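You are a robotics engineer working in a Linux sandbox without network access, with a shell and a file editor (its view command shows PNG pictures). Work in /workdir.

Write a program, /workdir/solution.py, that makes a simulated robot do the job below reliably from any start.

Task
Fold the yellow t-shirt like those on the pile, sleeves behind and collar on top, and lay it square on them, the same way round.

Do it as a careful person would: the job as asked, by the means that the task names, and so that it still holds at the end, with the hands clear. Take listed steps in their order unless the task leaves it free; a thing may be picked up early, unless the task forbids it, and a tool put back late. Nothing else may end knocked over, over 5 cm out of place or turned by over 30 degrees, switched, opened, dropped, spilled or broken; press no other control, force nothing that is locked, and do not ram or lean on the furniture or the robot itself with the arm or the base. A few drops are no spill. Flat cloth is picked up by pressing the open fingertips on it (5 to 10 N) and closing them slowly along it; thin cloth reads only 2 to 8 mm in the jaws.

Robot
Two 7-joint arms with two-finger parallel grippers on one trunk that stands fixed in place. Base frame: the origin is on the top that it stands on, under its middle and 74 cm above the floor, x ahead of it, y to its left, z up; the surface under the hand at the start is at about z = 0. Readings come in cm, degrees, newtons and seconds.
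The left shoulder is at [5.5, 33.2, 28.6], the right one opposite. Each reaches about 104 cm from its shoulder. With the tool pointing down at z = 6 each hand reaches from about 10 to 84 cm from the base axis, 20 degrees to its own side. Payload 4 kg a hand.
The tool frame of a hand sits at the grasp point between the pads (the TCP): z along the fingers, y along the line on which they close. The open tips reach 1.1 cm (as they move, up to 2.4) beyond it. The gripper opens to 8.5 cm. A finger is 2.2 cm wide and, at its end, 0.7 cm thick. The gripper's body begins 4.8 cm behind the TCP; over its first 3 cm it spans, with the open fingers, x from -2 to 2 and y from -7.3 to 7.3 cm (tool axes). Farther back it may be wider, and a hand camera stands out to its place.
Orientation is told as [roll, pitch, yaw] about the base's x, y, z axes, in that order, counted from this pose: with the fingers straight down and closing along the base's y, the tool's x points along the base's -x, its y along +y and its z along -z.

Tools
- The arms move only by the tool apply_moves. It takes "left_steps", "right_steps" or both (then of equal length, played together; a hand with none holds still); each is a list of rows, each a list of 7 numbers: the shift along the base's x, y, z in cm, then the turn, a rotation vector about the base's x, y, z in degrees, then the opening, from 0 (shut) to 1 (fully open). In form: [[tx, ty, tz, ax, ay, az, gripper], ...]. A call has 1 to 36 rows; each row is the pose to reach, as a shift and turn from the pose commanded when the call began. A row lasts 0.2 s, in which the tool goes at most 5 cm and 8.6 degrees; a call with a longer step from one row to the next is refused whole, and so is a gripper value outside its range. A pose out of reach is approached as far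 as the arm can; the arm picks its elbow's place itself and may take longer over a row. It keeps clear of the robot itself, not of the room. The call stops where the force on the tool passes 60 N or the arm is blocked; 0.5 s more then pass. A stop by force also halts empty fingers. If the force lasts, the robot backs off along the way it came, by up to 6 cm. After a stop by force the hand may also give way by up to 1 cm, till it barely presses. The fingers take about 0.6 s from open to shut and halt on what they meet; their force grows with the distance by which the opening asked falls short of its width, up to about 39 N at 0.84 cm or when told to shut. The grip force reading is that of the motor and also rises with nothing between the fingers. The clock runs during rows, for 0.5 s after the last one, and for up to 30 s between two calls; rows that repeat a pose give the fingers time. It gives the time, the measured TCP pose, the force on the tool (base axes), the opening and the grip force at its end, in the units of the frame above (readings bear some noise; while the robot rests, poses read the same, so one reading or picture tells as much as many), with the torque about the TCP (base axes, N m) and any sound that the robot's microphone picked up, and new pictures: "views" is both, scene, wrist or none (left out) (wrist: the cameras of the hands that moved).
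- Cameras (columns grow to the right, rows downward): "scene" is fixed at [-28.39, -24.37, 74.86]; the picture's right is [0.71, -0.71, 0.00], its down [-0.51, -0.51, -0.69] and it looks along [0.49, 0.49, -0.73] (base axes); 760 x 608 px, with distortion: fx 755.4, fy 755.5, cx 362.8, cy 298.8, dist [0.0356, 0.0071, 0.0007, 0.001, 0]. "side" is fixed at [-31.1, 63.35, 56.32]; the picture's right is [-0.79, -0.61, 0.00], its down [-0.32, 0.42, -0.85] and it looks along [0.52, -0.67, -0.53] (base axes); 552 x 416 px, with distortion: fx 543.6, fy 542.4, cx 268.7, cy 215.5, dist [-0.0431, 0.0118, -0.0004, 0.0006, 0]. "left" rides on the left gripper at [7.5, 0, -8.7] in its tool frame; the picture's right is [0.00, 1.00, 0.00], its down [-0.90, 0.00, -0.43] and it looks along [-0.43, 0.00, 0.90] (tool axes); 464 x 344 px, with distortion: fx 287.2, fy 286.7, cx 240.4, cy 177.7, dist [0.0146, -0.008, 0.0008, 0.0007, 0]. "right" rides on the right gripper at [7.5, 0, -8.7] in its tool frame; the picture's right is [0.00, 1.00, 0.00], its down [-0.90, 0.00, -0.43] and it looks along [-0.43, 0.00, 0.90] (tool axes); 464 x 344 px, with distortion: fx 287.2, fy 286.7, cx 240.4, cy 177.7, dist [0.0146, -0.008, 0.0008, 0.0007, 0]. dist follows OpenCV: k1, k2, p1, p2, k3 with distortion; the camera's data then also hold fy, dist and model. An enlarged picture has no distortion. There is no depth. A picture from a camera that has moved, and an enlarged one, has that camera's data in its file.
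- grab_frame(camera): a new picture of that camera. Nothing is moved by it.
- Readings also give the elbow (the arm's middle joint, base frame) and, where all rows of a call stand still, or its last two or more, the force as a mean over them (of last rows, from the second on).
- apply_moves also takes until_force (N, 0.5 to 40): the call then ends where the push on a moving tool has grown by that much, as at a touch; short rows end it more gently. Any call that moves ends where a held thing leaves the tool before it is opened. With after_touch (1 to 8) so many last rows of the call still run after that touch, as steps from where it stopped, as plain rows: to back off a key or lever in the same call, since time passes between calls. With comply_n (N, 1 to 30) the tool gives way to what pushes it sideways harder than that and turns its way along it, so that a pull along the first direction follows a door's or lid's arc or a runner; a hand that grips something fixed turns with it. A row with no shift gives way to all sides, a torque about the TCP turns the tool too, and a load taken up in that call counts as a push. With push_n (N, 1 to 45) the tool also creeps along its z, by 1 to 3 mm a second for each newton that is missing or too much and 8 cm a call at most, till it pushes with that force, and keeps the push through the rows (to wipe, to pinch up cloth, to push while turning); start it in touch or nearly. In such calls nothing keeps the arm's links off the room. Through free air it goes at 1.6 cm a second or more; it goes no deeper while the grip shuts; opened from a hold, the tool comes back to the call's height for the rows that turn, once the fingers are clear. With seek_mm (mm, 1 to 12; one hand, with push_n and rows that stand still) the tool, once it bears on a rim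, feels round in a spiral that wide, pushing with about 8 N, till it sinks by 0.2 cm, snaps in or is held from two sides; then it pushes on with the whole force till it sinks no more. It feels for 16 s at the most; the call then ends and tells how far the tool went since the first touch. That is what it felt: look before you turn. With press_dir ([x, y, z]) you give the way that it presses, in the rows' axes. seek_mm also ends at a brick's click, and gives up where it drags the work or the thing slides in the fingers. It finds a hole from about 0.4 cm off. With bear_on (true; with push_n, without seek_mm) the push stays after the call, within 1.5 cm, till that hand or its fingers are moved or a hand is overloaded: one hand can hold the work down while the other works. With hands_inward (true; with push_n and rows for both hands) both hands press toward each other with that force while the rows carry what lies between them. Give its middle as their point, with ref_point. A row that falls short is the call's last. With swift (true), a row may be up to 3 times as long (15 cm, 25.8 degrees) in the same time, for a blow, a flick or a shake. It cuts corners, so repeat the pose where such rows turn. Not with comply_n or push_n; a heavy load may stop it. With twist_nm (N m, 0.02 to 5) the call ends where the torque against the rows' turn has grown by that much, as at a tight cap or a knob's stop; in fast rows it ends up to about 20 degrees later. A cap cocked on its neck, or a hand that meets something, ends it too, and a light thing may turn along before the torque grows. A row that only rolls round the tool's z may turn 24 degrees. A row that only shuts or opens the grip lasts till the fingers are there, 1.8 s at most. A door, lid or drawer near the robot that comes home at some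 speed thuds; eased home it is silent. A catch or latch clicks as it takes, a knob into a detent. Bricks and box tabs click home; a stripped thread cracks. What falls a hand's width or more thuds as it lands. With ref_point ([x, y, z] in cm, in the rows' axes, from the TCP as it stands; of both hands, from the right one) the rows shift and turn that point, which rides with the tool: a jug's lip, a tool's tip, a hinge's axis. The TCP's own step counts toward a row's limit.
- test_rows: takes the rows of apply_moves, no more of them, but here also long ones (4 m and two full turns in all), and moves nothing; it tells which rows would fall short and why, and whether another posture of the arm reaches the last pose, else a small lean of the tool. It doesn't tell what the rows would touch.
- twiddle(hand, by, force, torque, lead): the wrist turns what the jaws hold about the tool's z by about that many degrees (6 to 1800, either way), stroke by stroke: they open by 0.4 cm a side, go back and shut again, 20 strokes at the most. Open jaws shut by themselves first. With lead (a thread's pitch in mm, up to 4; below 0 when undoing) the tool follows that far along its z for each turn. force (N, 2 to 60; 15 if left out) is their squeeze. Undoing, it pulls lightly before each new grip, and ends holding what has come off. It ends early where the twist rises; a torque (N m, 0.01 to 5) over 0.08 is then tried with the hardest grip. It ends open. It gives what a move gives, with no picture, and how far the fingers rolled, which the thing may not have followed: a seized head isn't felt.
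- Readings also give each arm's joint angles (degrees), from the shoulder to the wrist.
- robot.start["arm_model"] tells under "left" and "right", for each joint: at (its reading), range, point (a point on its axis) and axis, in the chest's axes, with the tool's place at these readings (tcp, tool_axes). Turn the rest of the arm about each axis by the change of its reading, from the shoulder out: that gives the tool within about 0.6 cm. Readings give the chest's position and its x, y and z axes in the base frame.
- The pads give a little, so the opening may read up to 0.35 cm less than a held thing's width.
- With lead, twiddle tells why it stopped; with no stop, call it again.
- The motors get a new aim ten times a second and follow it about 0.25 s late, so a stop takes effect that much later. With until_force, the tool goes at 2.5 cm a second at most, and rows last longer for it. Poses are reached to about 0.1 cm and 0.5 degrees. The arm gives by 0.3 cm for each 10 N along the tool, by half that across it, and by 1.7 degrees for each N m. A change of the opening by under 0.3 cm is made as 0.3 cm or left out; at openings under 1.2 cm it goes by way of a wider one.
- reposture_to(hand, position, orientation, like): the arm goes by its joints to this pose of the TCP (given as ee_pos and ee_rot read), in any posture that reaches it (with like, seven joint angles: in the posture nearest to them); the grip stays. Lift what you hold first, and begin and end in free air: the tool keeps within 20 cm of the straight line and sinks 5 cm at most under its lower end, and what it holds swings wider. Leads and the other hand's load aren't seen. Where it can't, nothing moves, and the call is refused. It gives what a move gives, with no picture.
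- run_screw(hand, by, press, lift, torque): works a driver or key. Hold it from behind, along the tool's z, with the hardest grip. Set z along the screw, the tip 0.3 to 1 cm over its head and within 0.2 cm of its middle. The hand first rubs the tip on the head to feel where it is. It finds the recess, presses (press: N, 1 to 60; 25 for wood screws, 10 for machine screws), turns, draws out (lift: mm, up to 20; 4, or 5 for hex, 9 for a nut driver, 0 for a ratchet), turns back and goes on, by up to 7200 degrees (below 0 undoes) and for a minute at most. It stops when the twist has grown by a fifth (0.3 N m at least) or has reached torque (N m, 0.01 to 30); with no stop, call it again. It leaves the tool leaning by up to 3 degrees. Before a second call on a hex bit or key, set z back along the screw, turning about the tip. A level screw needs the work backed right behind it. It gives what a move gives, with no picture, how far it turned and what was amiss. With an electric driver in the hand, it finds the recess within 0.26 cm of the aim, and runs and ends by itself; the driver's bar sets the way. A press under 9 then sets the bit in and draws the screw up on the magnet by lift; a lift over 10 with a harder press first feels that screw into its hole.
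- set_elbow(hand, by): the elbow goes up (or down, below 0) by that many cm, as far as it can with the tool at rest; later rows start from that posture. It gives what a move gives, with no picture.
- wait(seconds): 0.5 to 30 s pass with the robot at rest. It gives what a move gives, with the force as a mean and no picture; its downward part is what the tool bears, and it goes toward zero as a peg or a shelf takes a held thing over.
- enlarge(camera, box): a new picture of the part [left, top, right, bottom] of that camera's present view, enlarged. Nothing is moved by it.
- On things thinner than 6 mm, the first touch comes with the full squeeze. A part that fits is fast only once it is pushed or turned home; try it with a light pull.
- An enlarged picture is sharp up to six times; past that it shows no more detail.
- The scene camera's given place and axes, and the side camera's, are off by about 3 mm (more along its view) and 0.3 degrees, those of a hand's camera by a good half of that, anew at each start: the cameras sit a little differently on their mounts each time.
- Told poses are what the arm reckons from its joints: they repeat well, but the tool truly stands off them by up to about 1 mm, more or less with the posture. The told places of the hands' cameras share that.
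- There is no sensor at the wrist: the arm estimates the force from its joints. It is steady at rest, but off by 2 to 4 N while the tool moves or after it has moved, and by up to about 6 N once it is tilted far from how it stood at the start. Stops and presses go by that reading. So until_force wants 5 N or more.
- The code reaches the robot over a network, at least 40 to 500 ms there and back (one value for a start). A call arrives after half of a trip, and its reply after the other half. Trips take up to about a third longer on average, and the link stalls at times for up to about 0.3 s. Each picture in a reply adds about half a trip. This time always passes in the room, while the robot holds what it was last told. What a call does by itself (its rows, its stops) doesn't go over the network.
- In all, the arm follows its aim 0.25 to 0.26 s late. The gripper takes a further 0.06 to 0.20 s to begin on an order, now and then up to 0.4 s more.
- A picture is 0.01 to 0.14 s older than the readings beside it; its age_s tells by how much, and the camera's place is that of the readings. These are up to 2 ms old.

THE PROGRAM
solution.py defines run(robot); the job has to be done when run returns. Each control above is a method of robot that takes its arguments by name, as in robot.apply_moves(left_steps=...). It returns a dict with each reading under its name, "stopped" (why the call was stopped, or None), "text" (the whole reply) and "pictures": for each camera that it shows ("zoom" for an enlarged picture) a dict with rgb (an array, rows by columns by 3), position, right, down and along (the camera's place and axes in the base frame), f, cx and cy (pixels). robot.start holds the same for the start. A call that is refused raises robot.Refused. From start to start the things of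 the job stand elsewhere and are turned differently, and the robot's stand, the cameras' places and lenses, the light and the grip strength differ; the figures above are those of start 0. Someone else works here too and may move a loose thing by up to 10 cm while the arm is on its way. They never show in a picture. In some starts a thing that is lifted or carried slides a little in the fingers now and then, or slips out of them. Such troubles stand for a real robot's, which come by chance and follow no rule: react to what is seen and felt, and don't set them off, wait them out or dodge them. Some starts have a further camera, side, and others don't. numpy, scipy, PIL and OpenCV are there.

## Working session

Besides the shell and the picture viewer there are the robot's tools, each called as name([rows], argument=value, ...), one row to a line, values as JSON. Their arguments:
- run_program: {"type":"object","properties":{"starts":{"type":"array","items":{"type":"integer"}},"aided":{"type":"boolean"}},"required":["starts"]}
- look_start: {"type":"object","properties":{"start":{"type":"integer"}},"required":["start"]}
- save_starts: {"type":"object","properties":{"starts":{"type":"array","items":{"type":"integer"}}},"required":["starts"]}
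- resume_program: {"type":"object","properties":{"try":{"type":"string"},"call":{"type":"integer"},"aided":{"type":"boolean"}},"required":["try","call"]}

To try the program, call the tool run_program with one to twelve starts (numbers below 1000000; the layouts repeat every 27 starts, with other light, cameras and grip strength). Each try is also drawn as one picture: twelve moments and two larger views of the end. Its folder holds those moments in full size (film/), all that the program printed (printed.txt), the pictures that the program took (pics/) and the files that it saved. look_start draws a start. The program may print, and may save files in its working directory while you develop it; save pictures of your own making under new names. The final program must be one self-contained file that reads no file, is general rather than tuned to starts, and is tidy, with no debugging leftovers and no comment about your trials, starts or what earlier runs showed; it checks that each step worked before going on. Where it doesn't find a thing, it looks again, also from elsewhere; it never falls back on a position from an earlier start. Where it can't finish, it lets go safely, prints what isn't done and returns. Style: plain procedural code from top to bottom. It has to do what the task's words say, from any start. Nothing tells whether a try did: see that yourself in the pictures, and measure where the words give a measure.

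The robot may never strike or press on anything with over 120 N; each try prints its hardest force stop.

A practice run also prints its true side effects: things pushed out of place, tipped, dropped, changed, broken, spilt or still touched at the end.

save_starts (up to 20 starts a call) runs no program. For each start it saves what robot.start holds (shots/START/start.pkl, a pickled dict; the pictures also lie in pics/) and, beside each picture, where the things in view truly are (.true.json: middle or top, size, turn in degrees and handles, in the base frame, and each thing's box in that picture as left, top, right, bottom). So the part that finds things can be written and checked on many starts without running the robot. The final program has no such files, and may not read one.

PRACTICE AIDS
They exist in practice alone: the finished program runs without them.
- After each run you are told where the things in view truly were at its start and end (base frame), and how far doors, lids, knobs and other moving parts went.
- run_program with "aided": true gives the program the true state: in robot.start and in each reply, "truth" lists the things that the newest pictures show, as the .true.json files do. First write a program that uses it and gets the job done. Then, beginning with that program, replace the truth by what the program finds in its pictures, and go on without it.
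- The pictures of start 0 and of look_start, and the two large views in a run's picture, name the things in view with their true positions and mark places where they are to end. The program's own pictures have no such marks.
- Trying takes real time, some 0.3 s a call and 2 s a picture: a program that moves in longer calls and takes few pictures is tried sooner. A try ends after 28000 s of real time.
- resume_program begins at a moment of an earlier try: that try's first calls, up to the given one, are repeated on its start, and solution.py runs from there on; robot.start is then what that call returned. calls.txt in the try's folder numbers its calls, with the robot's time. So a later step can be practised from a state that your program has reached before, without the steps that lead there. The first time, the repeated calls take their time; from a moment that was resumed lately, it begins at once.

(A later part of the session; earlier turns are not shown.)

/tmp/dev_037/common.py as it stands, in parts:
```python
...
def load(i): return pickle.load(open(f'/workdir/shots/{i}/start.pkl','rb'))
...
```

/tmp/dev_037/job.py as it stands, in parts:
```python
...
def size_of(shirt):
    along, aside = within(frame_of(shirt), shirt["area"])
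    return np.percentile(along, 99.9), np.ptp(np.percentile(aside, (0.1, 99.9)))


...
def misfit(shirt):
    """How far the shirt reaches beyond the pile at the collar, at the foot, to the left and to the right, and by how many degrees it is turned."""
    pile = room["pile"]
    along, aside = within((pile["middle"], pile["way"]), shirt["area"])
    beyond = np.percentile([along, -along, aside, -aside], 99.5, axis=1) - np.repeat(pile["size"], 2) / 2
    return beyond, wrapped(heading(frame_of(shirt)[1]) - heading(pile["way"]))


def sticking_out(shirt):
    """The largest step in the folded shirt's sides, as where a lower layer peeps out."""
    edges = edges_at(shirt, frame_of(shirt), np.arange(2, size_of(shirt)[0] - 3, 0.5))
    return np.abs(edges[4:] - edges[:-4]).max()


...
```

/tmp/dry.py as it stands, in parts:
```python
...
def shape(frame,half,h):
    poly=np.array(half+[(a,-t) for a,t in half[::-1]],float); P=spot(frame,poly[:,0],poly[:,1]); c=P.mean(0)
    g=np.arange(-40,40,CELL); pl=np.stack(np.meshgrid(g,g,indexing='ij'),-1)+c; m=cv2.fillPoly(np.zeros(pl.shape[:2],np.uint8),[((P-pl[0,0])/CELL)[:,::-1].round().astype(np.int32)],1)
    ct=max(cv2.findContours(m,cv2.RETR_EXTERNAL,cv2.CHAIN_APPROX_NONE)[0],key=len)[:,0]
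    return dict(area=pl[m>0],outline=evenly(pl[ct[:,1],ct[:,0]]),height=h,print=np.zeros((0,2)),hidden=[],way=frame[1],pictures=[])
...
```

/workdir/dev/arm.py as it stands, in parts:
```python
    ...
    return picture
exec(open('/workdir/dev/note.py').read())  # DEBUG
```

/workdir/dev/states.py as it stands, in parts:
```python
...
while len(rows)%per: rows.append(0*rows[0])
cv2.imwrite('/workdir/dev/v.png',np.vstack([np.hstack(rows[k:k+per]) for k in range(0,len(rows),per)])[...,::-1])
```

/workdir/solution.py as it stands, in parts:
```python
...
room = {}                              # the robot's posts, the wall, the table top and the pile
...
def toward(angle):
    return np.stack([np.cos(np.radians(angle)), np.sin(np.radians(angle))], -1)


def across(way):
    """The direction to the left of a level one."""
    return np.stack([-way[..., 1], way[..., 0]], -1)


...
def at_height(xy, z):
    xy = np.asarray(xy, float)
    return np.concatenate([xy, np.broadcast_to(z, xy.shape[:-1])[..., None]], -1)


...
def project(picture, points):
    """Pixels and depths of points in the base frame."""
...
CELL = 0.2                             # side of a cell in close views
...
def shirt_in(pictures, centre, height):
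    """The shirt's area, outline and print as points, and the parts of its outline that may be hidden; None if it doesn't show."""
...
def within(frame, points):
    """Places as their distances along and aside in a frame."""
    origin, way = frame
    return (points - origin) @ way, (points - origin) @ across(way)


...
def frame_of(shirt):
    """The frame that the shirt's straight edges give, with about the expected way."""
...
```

```bash
cd /workdir && md5sum solution.py && export OMP_NUM_THREADS=1 OPENBLAS_NUM_THREADS=1 && ls runs/037_start807 runs/037_start807/film && ls runs/037_start807/pics | tail -4 && cat runs/037_start8*/printed.txt | head; cat > /tmp/truth.py <<'E'
# true end pose of the white shirt: x, y, turn
T={807:(23.2,-0.1,-55),808:(30.9,-21.8,-51),809:(41.3,-21.4,-49),810:(24.2,-2.7,-53),811:(22.4,-3.3,-63),812:(41.9,-21.6,-34),
813:(22.3,-3.6,-65),814:(43.1,-23.8,-11),815:(29.8,-20.4,-63),816:(41.2,-22.5,-26),817:(28.7,-22.3,-103),818:(28.2,-8.2,-41)}
E
cat > /tmp/judge.py <<'E'
import sys,glob,json,os; sys.path[:0]=['/workdir/dev','/tmp']; os.chdir('/tmp')
from job import *
from truth import T
ims=[]; px=400; S=32
for d in sorted(glob.glob(f'/workdir/runs/{sys.argv[1]}_start*')):
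    s=int(d.split('start')[-1]); x,y,t=T[s]; c=np.array([x,y]); a=toward(t+90.); b=across(a)
    room['pile']={'middle':c,'way':a,'size':np.array([19.9,18.0]),'top':4.0}; room['free']=np.full((180,180),50.)
    f=sorted(glob.glob(d+'/pics/*.png'),key=lambda f:int(os.path.basename(f).split('_')[0]))[-1]
    p={k:(np.array(v) if isinstance(v,list) else v) for k,v in json.load(open(f[:-3]+'json')).items()}
    p['rgb']=cv2.imread(f)[...,::-1].copy(); p['clear']=np.ones(p['rgb'].shape[:2],np.uint8)
    sh=shirt_in([p],c,1.0)
    if sh:
        sh['way']=a; be,ask=misfit(sh); fr=frame_of(sh); L,W=size_of(sh)
        print(s,f'L{s%27:<2}','beyond',be.round(1),'size',(be[::2]+be[1::2]+(19.9,18)).round(1),'askew',round(ask),'out',round(sticking_out(sh),1),'fill',round(len(sh['area'])*CELL**2/L/W,2),
              'print aside',round(float(np.median(within((c,a),sh['print'])[1])-np.median(within((c,a),sh['area'])[1])),1) if len(sh['print']) else None)
    g=np.linspace(S/2,-S/2,px); pl=c+g[:,None,None]*a+g[None,:,None]*b
    v=cv2.remap(p['rgb'],project(p,at_height(pl,5.0))[0].astype(np.float32),None,cv2.INTER_CUBIC).astype(float)
    v=np.clip(v*(225/max(1,np.percentile(v.max(2),95))),0,255).astype(np.uint8)
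    for m,col in ((0,(255,0,255)),(2.5,(0,120,255))):
        h=((np.array([9,9.95])+m)*px/S).astype(int); cv2.rectangle(v,tuple((px//2-h).tolist()),tuple((px//2+h).tolist()),col,1)
    cv2.putText(v,f'{s} L{s%27}',(3,16),0,0.6,(255,0,0),2); ims.append(v)
while len(ims)%4: ims.append(ims[0]*0)
cv2.imwrite('/workdir/dev/v.png',np.vstack([np.hstack(ims[i:i+4]) for i in range(0,len(ims),4)])[...,::-1])
E
python /tmp/judge.py 037
```

```text
09712a7d1458b305467624cc27a6947b  solution.py
runs/037_start807:
calls.txt
film
film.png
pics
printed.txt
solution.py

runs/037_start807/film:
00_0s.png
01_27s.png
02_57s.png
03_84s.png
04_106s.png
05_137s.png
06_213s.png
07_278s.png
08_326s.png
09_382s.png
10_473s.png
11_554s.png
229_right.json
229_right.png
241_right.json
241_right.png
807 L24 beyond [-0.1  0.2 -0.8  0.5] size [20.  17.7] askew 1 out 0.5 fill 0.93 print aside 0.5
808 L25 beyond [-0.7 -0.4 -0.3 -0.2] size [18.8 17.5] askew 2 out 0.9 fill 0.92 print aside -0.8
809 L26 beyond [ 0.1  0.2 -0.8  0.3] size [20.2 17.5] askew -3 out 1.1 fill 0.92 print aside 0.3
810 L0  beyond [-1.2  0.2 -0.4  1.6] size [18.9 19.2] askew 0 out 0.4 fill 0.9 print aside 0.6
811 L1  beyond [-0.1 -0.4 -0.  -0.5] size [19.5 17.5] askew 2 out 0.4 fill 0.94 print aside -0.1
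812 L2  beyond [-0.   0.9 -0.8  1.7] size [20.7 18.9] askew -4 out 0.5 fill 0.92 print aside -0.1
813 L3  beyond [-0.4 -0.5  0.1  1.4] size [18.9 19.5] askew 2 out 0.4 fill 0.93 print aside -0.3
814 L4  beyond [-0.   0.4 -1.   0.1] size [20.2 17.1] askew 0 out 0.3 fill 0.95 print aside 0.3
815 L5  beyond [ 0.6 -1.7 -1.2  0.9] size [18.8 17.7] askew -2 out 0.4 fill 0.9 print aside -0.9
816 L6  beyond [-0.4  0.8 -1.  -0.6] size [20.3 16.4] askew -1 out 0.5 fill 0.93 print aside 0.4
817 L7  beyond [ 0.1 -0.4 -1.1  0.4] size [19.7 17.3] askew -1 out 0.3 fill 0.94 print aside -0.2
818 L8  beyond [ 0.3  0.3 -1.   0.5] size [20.5 17.6] askew 2 out 0.5 fill 0.93 print aside 0.1
```

View /workdir/dev/v.png

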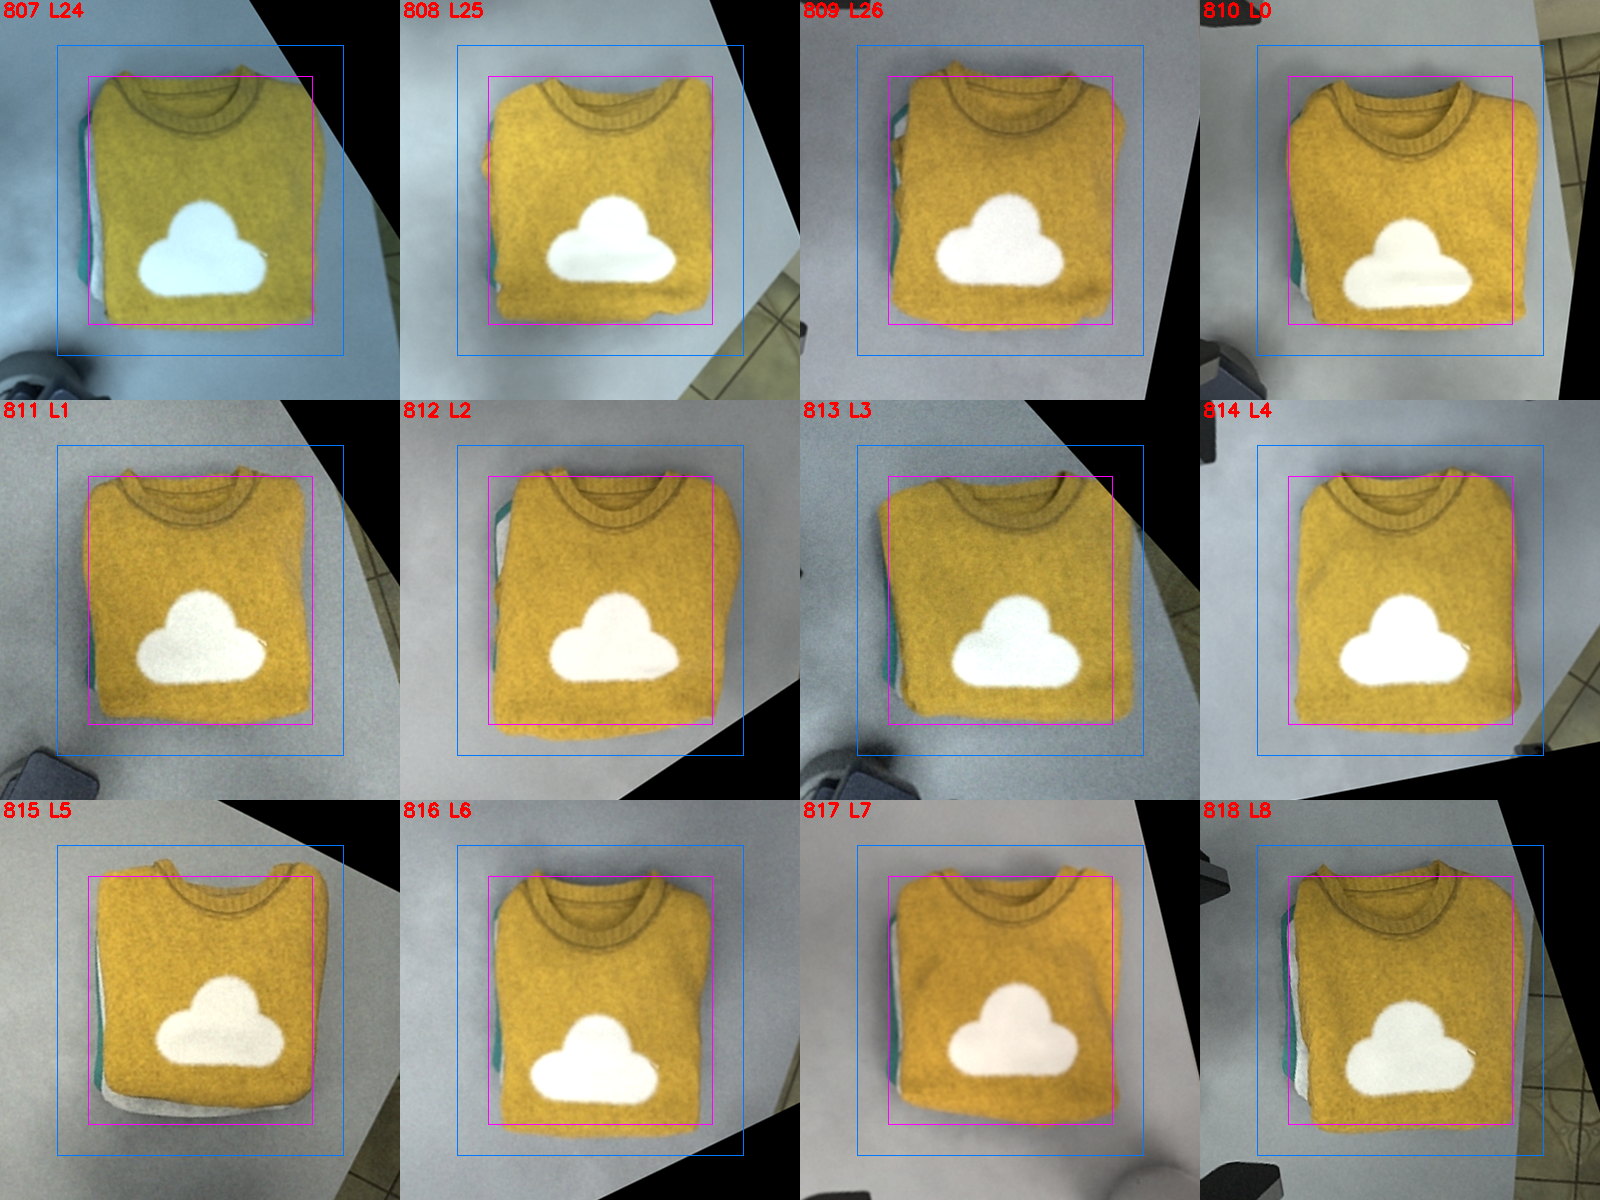

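run_program(starts=[819,820,821,822,823,824,825,826,827,828,829,830])

```text
start 819: the program ran to its end; ended at 534 s after 199 calls; force stops 0; side effects: none; picture: runs/038_start819/film.png
truly, at the start (base frame, cm): yellow t-shirt middle [8.5, -14.7, 2.3], its own corners (two of the hem, then the upper outer ends) [[3.9, -22.5, 0.2], [12.9, -21.4, 1.5], [18.7, -16.6, 1.1], [-1.4, -10.4, 0.1]], the middle of its top edge [18.2, -9.1, 1.4], 24% lying open; folded white t-shirt middle [43.6, -20.8, 3.0], turned -31.0 degrees; folded teal t-shirt middle [43.2, -19.8, 1.0], turned -34.0 degrees
truly, at the end (base frame, cm): yellow t-shirt middle [43.0, -22.0, 5.6], its own corners (two of the hem, then the upper outer ends) [[43.8, -15.5, 4.5], [50.6, -21.7, 4.5], [46.1, -21.0, 4.5], [49.0, -20.0, 6.2]], the middle of its top edge [47.9, -11.5, 4.0], 30% lying open; folded white t-shirt middle [43.6, -20.8, 3.0], turned -31.0 degrees; folded teal t-shirt middle [43.1, -19.9, 1.0], turned -34.0 degrees

start 820: the program ran to its end; ended at 524 s after 197 calls; force stops 0; side effects: none; picture: runs/038_start820/film.png
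truly, at the start (base frame, cm): yellow t-shirt middle [12.3, 15.6, 2.3], its own corners (two of the hem, then the upper outer ends) [[3.3, 14.3, 0.2], [9.9, 7.9, 1.5], [17.3, 6.4, 1.1], [9.5, 26.0, 0.1]], the middle of its top edge [22.8, 11.5, 1.4], 24% lying open; folded white t-shirt middle [28.9, -18.3, 3.0], turned -102.0 degrees; folded teal t-shirt middle [29.4, -17.9, 1.0], turned -104.0 degrees
truly, at the end (base frame, cm): yellow t-shirt middle [27.2, -18.4, 5.7], its own corners (two of the hem, then the upper outer ends) [[36.4, -16.0, 5.0], [31.4, -23.8, 4.4], [31.2, -15.5, 6.1], [28.8, -23.0, 6.7]], the middle of its top edge [37.2, -20.1, 4.2], 28% lying open; folded white t-shirt middle [28.9, -18.3, 3.0], turned -102.0 degrees; folded teal t-shirt middle [29.4, -17.9, 1.0], turned -104.0 degrees

start 821: the program ran to its end; ended at 495 s after 194 calls; force stops 0; side effects: none; picture: runs/038_start821/film.png
truly, at the start (base frame, cm): yellow t-shirt middle [5.7, -13.9, 2.3], its own corners (two of the hem, then the upper outer ends) [[1.5, -21.9, 0.2], [10.5, -20.4, 1.5], [16.0, -15.4, 1.1], [-4.3, -10.0, 0.1]], the middle of its top edge [15.2, -7.9, 1.4], 24% lying open; folded white t-shirt middle [42.2, -21.5, 3.0], turned -42.0 degrees; folded teal t-shirt middle [42.3, -20.7, 1.0], turned -45.0 degrees
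truly, at the end (base frame, cm): yellow t-shirt middle [42.0, -22.2, 5.6], its own corners (two of the hem, then the upper outer ends) [[41.7, -11.6, 4.2], [51.0, -22.0, 5.0], [43.2, -18.7, 4.3], [48.2, -21.5, 6.1]], the middle of its top edge [49.2, -13.8, 3.7], 29% lying open; folded white t-shirt middle [42.2, -21.5, 3.0], turned -42.0 degrees; folded teal t-shirt middle [42.3, -20.7, 1.0], turned -45.0 degrees

start 822: the program ran to its end; ended at 777 s after 256 calls; force stops 0; side effects: none; picture: runs/038_start822/film.png
truly, at the start (base frame, cm): yellow t-shirt middle [12.7, -13.3, 2.3], its own corners (two of the hem, then the upper outer ends) [[7.2, -20.6, 0.2], [16.3, -20.5, 1.5], [22.6, -16.4, 1.1], [3.4, -7.9, 0.1]], the middle of its top edge [23.0, -8.9, 1.4], 24% lying open; folded white t-shirt middle [36.6, -18.2, 3.0], turned -77.0 degrees; folded teal t-shirt middle [36.4, -17.8, 1.0], turned -80.0 degrees
truly, at the end (base frame, cm): yellow t-shirt middle [35.5, -18.8, 5.5], its own corners (two of the hem, then the upper outer ends) [[43.1, -12.8, 4.5], [44.9, -20.9, 5.0], [37.1, -14.9, 6.2], [37.8, -20.6, 5.5]], the middle of its top edge [45.1, -17.2, 4.2], 29% lying open; folded white t-shirt middle [36.6, -18.2, 3.0], turned -77.0 degrees; folded teal t-shirt middle [36.4, -17.8, 1.0], turned -80.0 degrees

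start 823: the program ran to its end; ended at 454 s after 170 calls; force stops 0; side effects: none; picture: runs/038_start823/film.png
truly, at the start (base frame, cm): yellow t-shirt middle [9.5, -13.9, 2.3], its own corners (two of the hem, then the upper outer ends) [[4.9, -21.7, 0.2], [13.9, -20.6, 1.5], [19.7, -15.9, 1.1], [-0.3, -9.5, 0.1]], the middle of its top edge [19.3, -8.4, 1.4], 24% lying open; folded white t-shirt middle [47.4, -24.7, 3.0], turned -39.0 degrees; folded teal t-shirt middle [47.2, -23.8, 1.0], turned -41.0 degrees
truly, at the end (base frame, cm): yellow t-shirt middle [47.0, -25.8, 5.8], its own corners (two of the hem, then the upper outer ends) [[49.9, -18.3, 4.7], [52.5, -22.0, 4.5], [48.1, -24.6, 5.8], [53.6, -25.0, 6.5]], the middle of its top edge [52.7, -16.7, 4.2], 27% lying open; folded white t-shirt middle [47.4, -24.7, 3.0], turned -39.0 degrees; folded teal t-shirt middle [47.2, -23.8, 1.0], turned -41.0 degrees

start 824: the program ran to its end; ended at 597 s after 249 calls; force stops 0; side effects: none; picture: runs/038_start824/film.png
truly, at the start (base frame, cm): yellow t-shirt middle [-11.8, 12.6, 2.3], its own corners (two of the hem, then the upper outer ends) [[-17.7, 5.7, 0.2], [-8.5, 5.2, 1.5], [-2.0, 9.0, 1.1], [-20.7, 18.6, 0.1]], the middle of its top edge [-1.2, 16.4, 1.4], 24% lying open; folded white t-shirt middle [24.1, -3.2, 3.0], turned -33.0 degrees; folded teal t-shirt middle [23.7, -2.3, 1.0], turned -36.0 degrees
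truly, at the end (base frame, cm): yellow t-shirt middle [24.1, -3.6, 5.4], its own corners (two of the hem, then the upper outer ends) [[23.7, 5.7, 4.6], [32.2, -1.3, 4.7], [24.8, 0.4, 4.6], [29.2, -2.6, 5.4]], the middle of its top edge [28.8, 6.1, 3.6], 29% lying open; folded white t-shirt middle [24.1, -3.2, 3.0], turned -33.0 degrees; folded teal t-shirt middle [23.7, -2.3, 1.0], turned -36.0 degrees
truly, parts that move: door turns from 0 (shut) to 100 (open) degrees: 0 at the start, 0 to 0 on the way, 0 at the end

start 825: the program ran to its end; ended at 493 s after 186 calls; force stops 0; side effects: none; picture: runs/038_start825/film.png
truly, at the start (base frame, cm): yellow t-shirt middle [4.6, -13.9, 2.3], its own corners (two of the hem, then the upper outer ends) [[0.4, -22.0, 0.2], [9.4, -20.4, 1.5], [14.9, -15.3, 1.1], [-5.4, -10.0, 0.1]], the middle of its top edge [14.1, -7.9, 1.4], 24% lying open; folded white t-shirt middle [43.3, -24.2, 3.0], turned -24.0 degrees; folded teal t-shirt middle [42.8, -23.3, 1.0], turned -27.0 degrees
truly, at the end (base frame, cm): yellow t-shirt middle [43.1, -26.0, 5.6], its own corners (two of the hem, then the upper outer ends) [[43.3, -19.5, 4.5], [46.2, -20.6, 4.7], [46.0, -25.8, 5.6], [47.8, -22.7, 6.7]], the middle of its top edge [48.5, -16.0, 4.2], 28% lying open; folded white t-shirt middle [43.3, -24.2, 3.0], turned -24.0 degrees; folded teal t-shirt middle [42.8, -23.3, 1.0], turned -27.0 degrees

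start 826: the program ran to its end; ended at 609 s after 216 calls; force stops 0; side effects: none; picture: runs/038_start826/film.png
truly, at the start (base frame, cm): yellow t-shirt middle [-17.2, 12.2, 2.3], its own corners (two of the hem, then the upper outer ends) [[-22.3, 4.6, 0.2], [-13.1, 5.2, 1.5], [-7.1, 9.7, 1.1], [-26.7, 17.1, 0.1]], the middle of its top edge [-7.1, 17.2, 1.4], 24% lying open; folded white t-shirt middle [25.9, -2.5, 3.0], turned -36.0 degrees; folded teal t-shirt middle [25.5, -1.6, 1.0], turned -39.0 degrees
truly, at the end (base frame, cm): yellow t-shirt middle [25.3, -3.6, 5.6], its own corners (two of the hem, then the upper outer ends) [[26.7, 3.4, 5.3], [31.6, -0.5, 4.7], [28.4, -1.4, 5.0], [27.2, 1.2, 6.0]], the middle of its top edge [31.6, 4.1, 4.2], 27% lying open; folded white t-shirt middle [25.9, -2.6, 3.0], turned -36.0 degrees; folded teal t-shirt middle [25.5, -1.6, 1.0], turned -39.0 degrees

start 827: the program ran to its end; ended at 681 s after 257 calls; force stops 0; side effects: none; picture: runs/038_start827/film.png
truly, at the start (base frame, cm): yellow t-shirt middle [-13.0, 10.9, 2.3], its own corners (two of the hem, then the upper outer ends) [[-18.3, 3.5, 0.2], [-9.1, 3.8, 1.5], [-3.0, 8.1, 1.1], [-22.4, 16.1, 0.1]], the middle of its top edge [-2.8, 15.6, 1.4], 24% lying open; folded white t-shirt middle [25.2, -3.1, 3.0], turned -42.0 degrees; folded teal t-shirt middle [25.2, -2.3, 1.0], turned -44.0 degrees
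truly, at the end (base frame, cm): yellow t-shirt middle [24.9, -3.4, 5.5], its own corners (two of the hem, then the upper outer ends) [[26.5, 3.9, 4.5], [30.7, -1.4, 4.8], [23.1, 1.6, 5.7], [30.3, 0.6, 5.3]], the middle of its top edge [32.5, 4.5, 3.2], 28% lying open; folded white t-shirt middle [25.2, -3.1, 3.0], turned -42.0 degrees; folded teal t-shirt middle [25.2, -2.3, 1.0], turned -44.0 degrees

start 828: the program ran to its end; ended at 769 s after 247 calls; force stops 0; side effects: none; picture: runs/038_start828/film.png
truly, at the start (base frame, cm): yellow t-shirt middle [-6.9, -15.1, 2.3], its own corners (two of the hem, then the upper outer ends) [[2.1, -14.6, 0.2], [-3.8, -7.7, 1.5], [-11.0, -5.5, 1.1], [-5.2, -25.7, 0.1]], the middle of its top edge [-17.0, -10.0, 1.4], 24% lying open
truly, at the end (base frame, cm): yellow t-shirt middle [-17.3, 25.8, 5.7], its own corners (two of the hem, then the upper outer ends) [[-26.9, 21.0, 4.9], [-25.0, 27.8, 4.8], [-19.9, 29.6, 5.6], [-19.5, 28.9, 5.0]], the middle of its top edge [-27.3, 26.2, 4.2], 25% lying open; folded white t-shirt middle [-18.7, 25.5, 3.0], turned 90.0 degrees; folded teal t-shirt middle [-19.3, 24.9, 1.0], turned 88.0 degrees

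start 829: the program ran to its end; ended at 507 s after 180 calls; force stops 0; side effects: none; picture: runs/038_start829/film.png
truly, at the start (base frame, cm): yellow t-shirt middle [9.0, 13.5, 2.3], its own corners (two of the hem, then the upper outer ends) [[0.1, 11.4, 0.2], [7.2, 5.6, 1.5], [14.6, 4.7, 1.1], [5.4, 23.6, 0.1]], the middle of its top edge [19.7, 10.2, 1.4], 24% lying open; folded white t-shirt middle [27.6, -20.1, 3.0], turned -100.0 degrees; folded teal t-shirt middle [28.1, -19.7, 1.0], turned -102.0 degrees
truly, at the end (base frame, cm): yellow t-shirt middle [25.5, -20.9, 5.9], its own corners (two of the hem, then the upper outer ends) [[33.1, -18.6, 4.5], [30.7, -26.2, 4.8], [31.2, -18.8, 6.6], [29.3, -25.1, 6.2]], the middle of its top edge [35.0, -24.3, 4.2], 27% lying open; folded white t-shirt middle [27.6, -20.1, 3.0], turned -100.0 degrees; folded teal t-shirt middle [28.1, -19.7, 1.0], turned -102.0 degrees

start 830: the program ran to its end; ended at 709 s after 236 calls; force stops 0; side effects: none; picture: runs/038_start830/film.png
truly, at the start (base frame, cm): yellow t-shirt middle [6.8, -14.3, 2.3], its own corners (two of the hem, then the upper outer ends) [[2.3, -22.2, 0.2], [11.4, -20.9, 1.5], [17.0, -16.0, 1.1], [-3.1, -10.1, 0.1]], the middle of its top edge [16.4, -8.5, 1.4], 24% lying open; folded white t-shirt middle [43.9, -24.0, 3.0], turned -65.0 degrees; folded teal t-shirt middle [44.0, -23.6, 1.0], turned -68.0 degrees
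truly, at the end (base frame, cm): yellow t-shirt middle [43.2, -24.9, 5.6], its own corners (two of the hem, then the upper outer ends) [[48.9, -18.6, 4.3], [51.9, -27.2, 4.6], [45.5, -18.7, 6.2], [48.6, -28.5, 6.6]], the middle of its top edge [52.8, -21.2, 4.2], 26% lying open; folded white t-shirt middle [43.9, -24.0, 3.0], turned -65.0 degrees; folded teal t-shirt middle [44.0, -23.6, 1.0], turned -68.0 degrees
```

```bash
cd /workdir; md5sum solution.py /tmp/final_037.py; cat /tmp/truth.py | tail -30; echo ------; cat /tmp/judge.py; ls; ls tries 2>/dev/null | tail -30
```

```text
09712a7d1458b305467624cc27a6947b  solution.py
09712a7d1458b305467624cc27a6947b  /tmp/final_037.py
# true end pose of the white shirt: x, y, turn
T={807:(23.2,-0.1,-55),808:(30.9,-21.8,-51),809:(41.3,-21.4,-49),810:(24.2,-2.7,-53),811:(22.4,-3.3,-63),812:(41.9,-21.6,-34),
813:(22.3,-3.6,-65),814:(43.1,-23.8,-11),815:(29.8,-20.4,-63),816:(41.2,-22.5,-26),817:(28.7,-22.3,-103),818:(28.2,-8.2,-41)}
------
import sys,glob,json,os; sys.path[:0]=['/workdir/dev','/tmp']; os.chdir('/tmp')
from job import *
from truth import T
ims=[]; px=400; S=32
for d in sorted(glob.glob(f'/workdir/runs/{sys.argv[1]}_start*')):
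    s=int(d.split('start')[-1]); x,y,t=T[s]; c=np.array([x,y]); a=toward(t+90.); b=across(a)
    room['pile']={'middle':c,'way':a,'size':np.array([19.9,18.0]),'top':4.0}; room['free']=np.full((180,180),50.)
    f=sorted(glob.glob(d+'/pics/*.png'),key=lambda f:int(os.path.basename(f).split('_')[0]))[-1]
    p={k:(np.array(v) if isinstance(v,list) else v) for k,v in json.load(open(f[:-3]+'json')).items()}
    p['rgb']=cv2.imread(f)[...,::-1].copy(); p['clear']=np.ones(p['rgb'].shape[:2],np.uint8)
    sh=shirt_in([p],c,1.0)
    if sh:
        sh['way']=a; be,ask=misfit(sh); fr=frame_of(sh); L,W=size_of(sh)
        print(s,f'L{s%27:<2}','beyond',be.round(1),'size',(be[::2]+be[1::2]+(19.9,18)).round(1),'askew',round(ask),'out',round(sticking_out(sh),1),'fill',round(len(sh['area'])*CELL**2/L/W,2),
              'print aside',round(float(np.median(within((c,a),sh['print'])[1])-np.median(within((c,a),sh['area'])[1])),1) if len(sh['print']) else None)
    g=np.linspace(S/2,-S/2,px); pl=c+g[:,None,None]*a+g[None,:,None]*b
    v=cv2.remap(p['rgb'],project(p,at_height(pl,5.0))[0].astype(np.float32),None,cv2.INTER_CUBIC).astype(float)
    v=np.clip(v*(225/max(1,np.percentile(v.max(2),95))),0,255).astype(np.uint8)
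    for m,col in ((0,(255,0,255)),(2.5,(0,120,255))):
        h=((np.array([9,9.95])+m)*px/S).astype(int); cv2.rectangle(v,tuple((px//2-h).tolist()),tuple((px//2+h).tolist()),col,1)
    cv2.putText(v,f'{s} L{s%27}',(3,16),0,0.6,(255,0,0),2); ims.append(v)
while len(ims)%4: ims.append(ims[0]*0)
cv2.imwrite('/workdir/dev/v.png',np.vstack([np.hstack(ims[i:i+4]) for i in range(0,len(ims),4)])[...,::-1])
__pycache__
dev
frames
frames_030
pics
runs
shots
solution.py
start0
```

```bash
cd /workdir; cat >> /tmp/truth.py <<'EOF'
T.update({819:(43.6,-20.8,-31),820:(28.9,-18.3,-102),821:(42.2,-21.5,-42),822:(36.6,-18.2,-77),823:(47.4,-24.7,-39),824:(24.1,-3.2,-33),825:(43.3,-24.2,-24),826:(25.9,-2.6,-36),827:(25.2,-3.1,-42),828:(-18.7,25.5,90),829:(27.6,-20.1,-100),830:(43.9,-24.0,-65)})
EOF
OMP_NUM_THREADS=1 python /tmp/judge.py 038; ls runs | tail -15
```

```text
819 L9  beyond [-0.3  0.5 -0.3 -0.5] size [20.2 17.2] askew 4 out 0.4 fill 0.94 print aside 0.6
820 L10 beyond [-1.1  0.7 -1.1  0.1] size [19.4 17.1] askew 2 out 0.4 fill 0.93 print aside -0.0
821 L11 beyond [ 0.4  0.1 -1.1  0.8] size [20.4 17.7] askew 1 out 1.3 fill 0.92 print aside -0.2
822 L12 beyond [-1.1  0.3 -0.6  0.8] size [19.1 18.2] askew 2 out 0.6 fill 0.94 print aside -1.1
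823 L13 beyond [-0.2 -0.3 -0.7 -0.2] size [19.5 17.1] askew 5 out 0.4 fill 0.96 print aside 0.0
824 L14 beyond [-0.1 -0.6 -0.4 -0. ] size [19.3 17.6] askew 3 out 0.4 fill 0.92 print aside 1.0
825 L15 beyond [-0.3  0.9 -1.2 -0.6] size [20.5 16.2] askew 3 out 0.3 fill 0.94 print aside -1.2
826 L16 beyond [-0.3  0.5 -1.1  0.1] size [20.1 17.1] askew 4 out 0.6 fill 0.94 print aside -0.8
827 L17 beyond [ 0.7 -0.1 -0.1 -0.1] size [20.5 17.8] askew 6 out 0.5 fill 0.92 print aside -1.9
828 L18 beyond [-1.   0.1 -1.2 -0.8] size [19. 16.] askew 0 out 0.4 fill 0.93 print aside -0.4
829 L19 beyond [-1.2  0.1 -1.5  0.5] size [18.8 16.9] askew -2 out 0.4 fill 0.91 print aside -0.6
830 L20 beyond [-0.7 -0.2 -1.5 -0.6] size [19.  15.9] askew -1 out 0.4 fill 0.91 print aside -0.3
037_start816
037_start817
037_start818
038_start819
038_start820
038_start821
038_start822
038_start823
038_start824
038_start825
038_start826
038_start827
038_start828
038_start829
038_start830
```

View /workdir/dev/v.png

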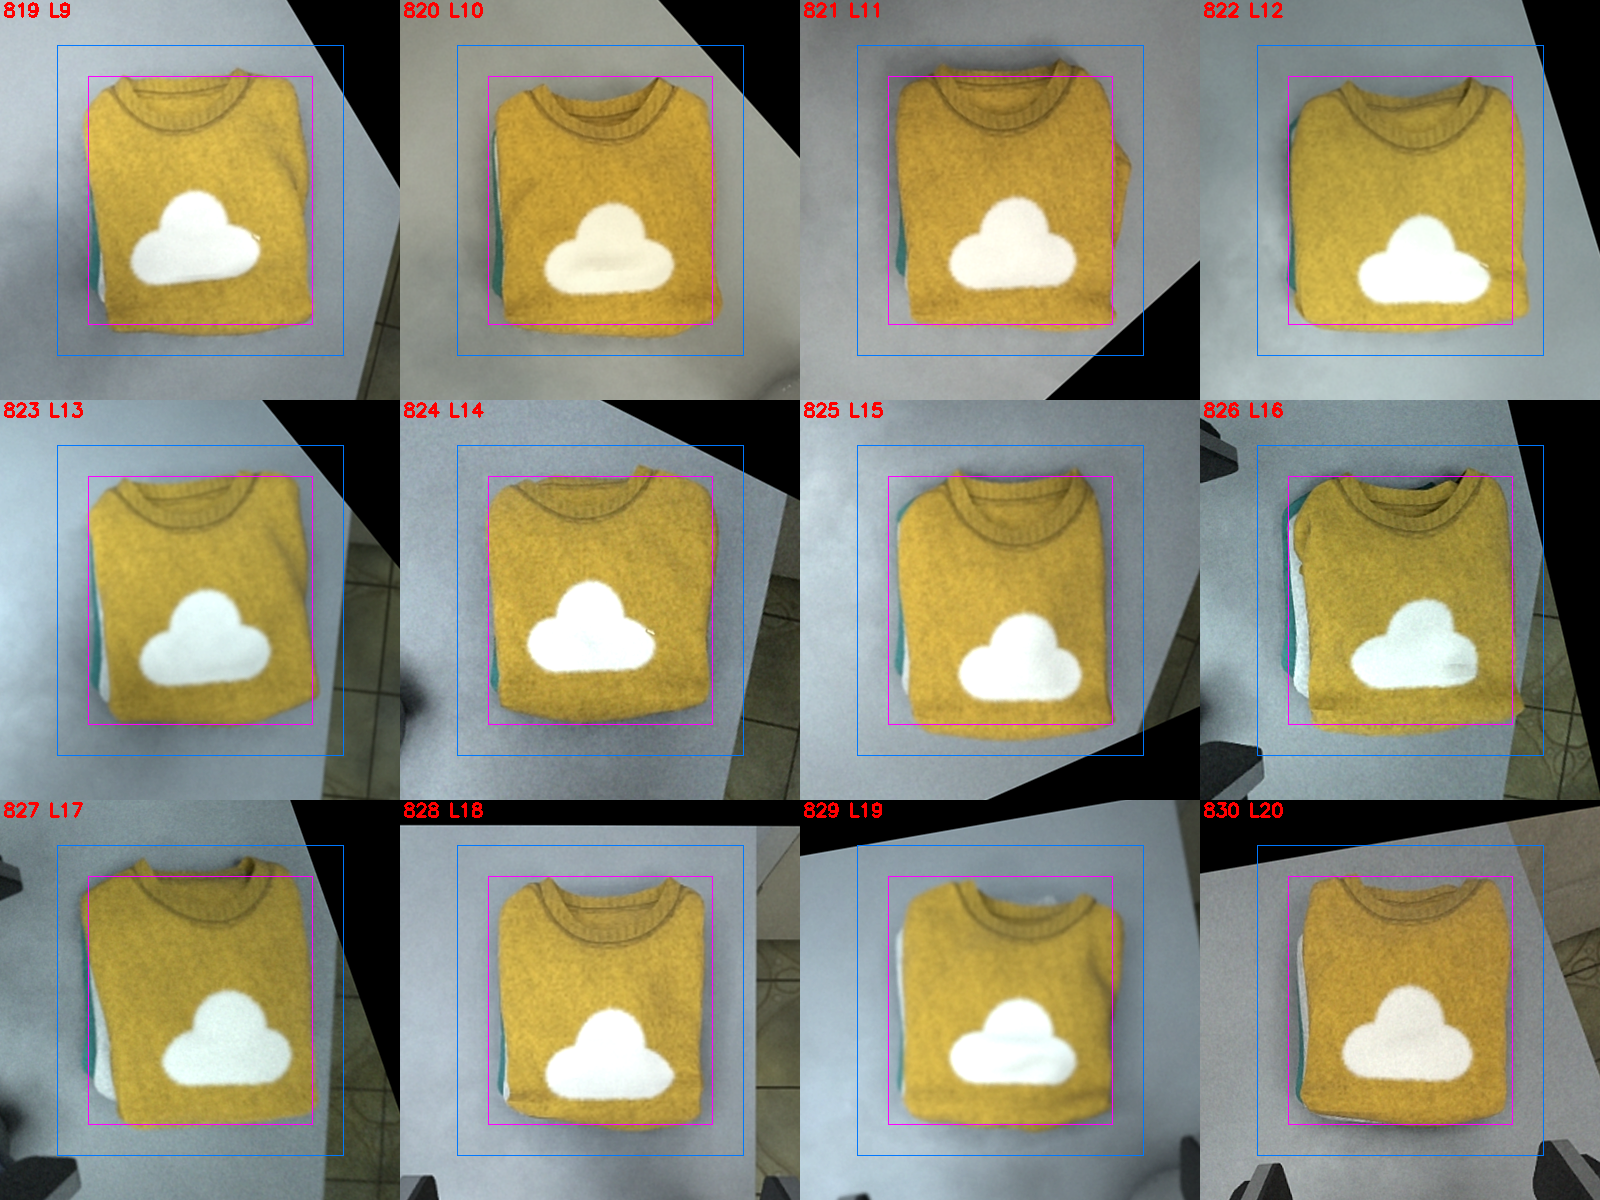

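run_program(starts=[831,832,833])

```text
start 831: the program ran to its end; ended at 755 s after 253 calls; force stops 0; side effects: none; picture: runs/039_start831/film.png
truly, at the start (base frame, cm): yellow t-shirt middle [-13.1, 13.0, 2.3], its own corners (two of the hem, then the upper outer ends) [[-18.8, 5.9, 0.2], [-9.6, 5.7, 1.5], [-3.3, 9.6, 1.1], [-22.2, 18.7, 0.1]], the middle of its top edge [-2.7, 17.1, 1.4], 24% lying open; folded white t-shirt middle [22.0, -4.0, 3.0], turned -68.0 degrees; folded teal t-shirt middle [22.0, -3.6, 1.0], turned -70.0 degrees
truly, at the end (base frame, cm): yellow t-shirt middle [20.5, -4.4, 5.8], its own corners (two of the hem, then the upper outer ends) [[25.2, 3.5, 4.2], [26.5, -3.4, 4.4], [24.4, 0.8, 4.7], [26.1, -5.7, 7.3]], the middle of its top edge [30.1, -0.7, 4.2], 27% lying open; folded white t-shirt middle [22.0, -4.0, 3.0], turned -68.0 degrees; folded teal t-shirt middle [22.0, -3.6, 1.0], turned -70.0 degrees; door middle [98.0, -29.3, 25.9], turned to 0.0 degrees (shut 0.0, open 100.0)
truly, parts that move: door turns from 0 (shut) to 100 (open) degrees: 0 at the start, 0 to 0 on the way, 0 at the end

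start 832: the program ran to its end; ended at 686 s after 248 calls; force stops 0; side effects: none; picture: runs/039_start832/film.png
truly, at the start (base frame, cm): yellow t-shirt middle [13.5, -12.7, 2.3], its own corners (two of the hem, then the upper outer ends) [[22.0, -9.5, 0.2], [14.2, -4.6, 1.5], [6.7, -4.8, 1.1], [18.4, -22.2, 0.1]], the middle of its top edge [2.4, -10.9, 1.4], 24% lying open
truly, at the end (base frame, cm): yellow t-shirt middle [-9.1, 24.0, 5.8], its own corners (two of the hem, then the upper outer ends) [[-16.3, 18.1, 4.7], [-14.5, 27.9, 4.2], [-9.6, 28.3, 6.9], [-10.9, 25.6, 5.6]], the middle of its top edge [-19.4, 22.5, 4.4], 29% lying open; folded white t-shirt middle [-11.2, 23.0, 3.0], turned 88.0 degrees; folded teal t-shirt middle [-11.8, 22.5, 1.0], turned 86.0 degrees

start 833: the program ran to its end; ended at 536 s after 216 calls; force stops 0; side effects: none; picture: runs/039_start833/film.png
truly, at the start (base frame, cm): yellow t-shirt middle [-10.7, -12.5, 2.3], its own corners (two of the hem, then the upper outer ends) [[-1.7, -11.5, 0.2], [-8.0, -4.9, 1.5], [-15.3, -3.2, 1.1], [-8.2, -23.0, 0.1]], the middle of its top edge [-21.0, -8.1, 1.4], 24% lying open
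truly, at the end (base frame, cm): yellow t-shirt middle [-20.1, 14.4, 5.7], its own corners (two of the hem, then the upper outer ends) [[-25.8, 8.5, 4.7], [-28.3, 17.7, 4.6], [-21.2, 13.2, 5.9], [-23.4, 16.6, 5.8]], the middle of its top edge [-29.2, 9.1, 4.2], 28% lying open; folded white t-shirt middle [-21.6, 14.1, 3.0], turned 110.0 degrees; folded teal t-shirt middle [-21.8, 12.6, 1.0], turned 108.0 degrees
```

```bash
cd /workdir; cat >> /tmp/truth.py <<'EOF'
T.update({831:(22.0,-4.0,-68),832:(-11.2,23.0,88),833:(-21.6,14.1,110)})
EOF
OMP_NUM_THREADS=1 python /tmp/judge.py 039; for d in runs/039*; do echo "== $d"; cat $d/printed.txt; done
```

```text
831 L21 beyond [-1.2  0.4  0.  -0.1] size [19.2 17.9] askew 3 out 1.2 fill 0.85 print aside -0.7
832 L22 beyond [-1.   0.5 -0.9  0.9] size [19.4 18. ] askew 2 out 0.4 fill 0.91 print aside 1.3
833 L23 beyond [-1.   0.4  0.2 -0.5] size [19.3 17.6] askew 5 out 0.7 fill 0.91 print aside 0.5
== runs/039_start831
== runs/039_start832
== runs/039_start833
```

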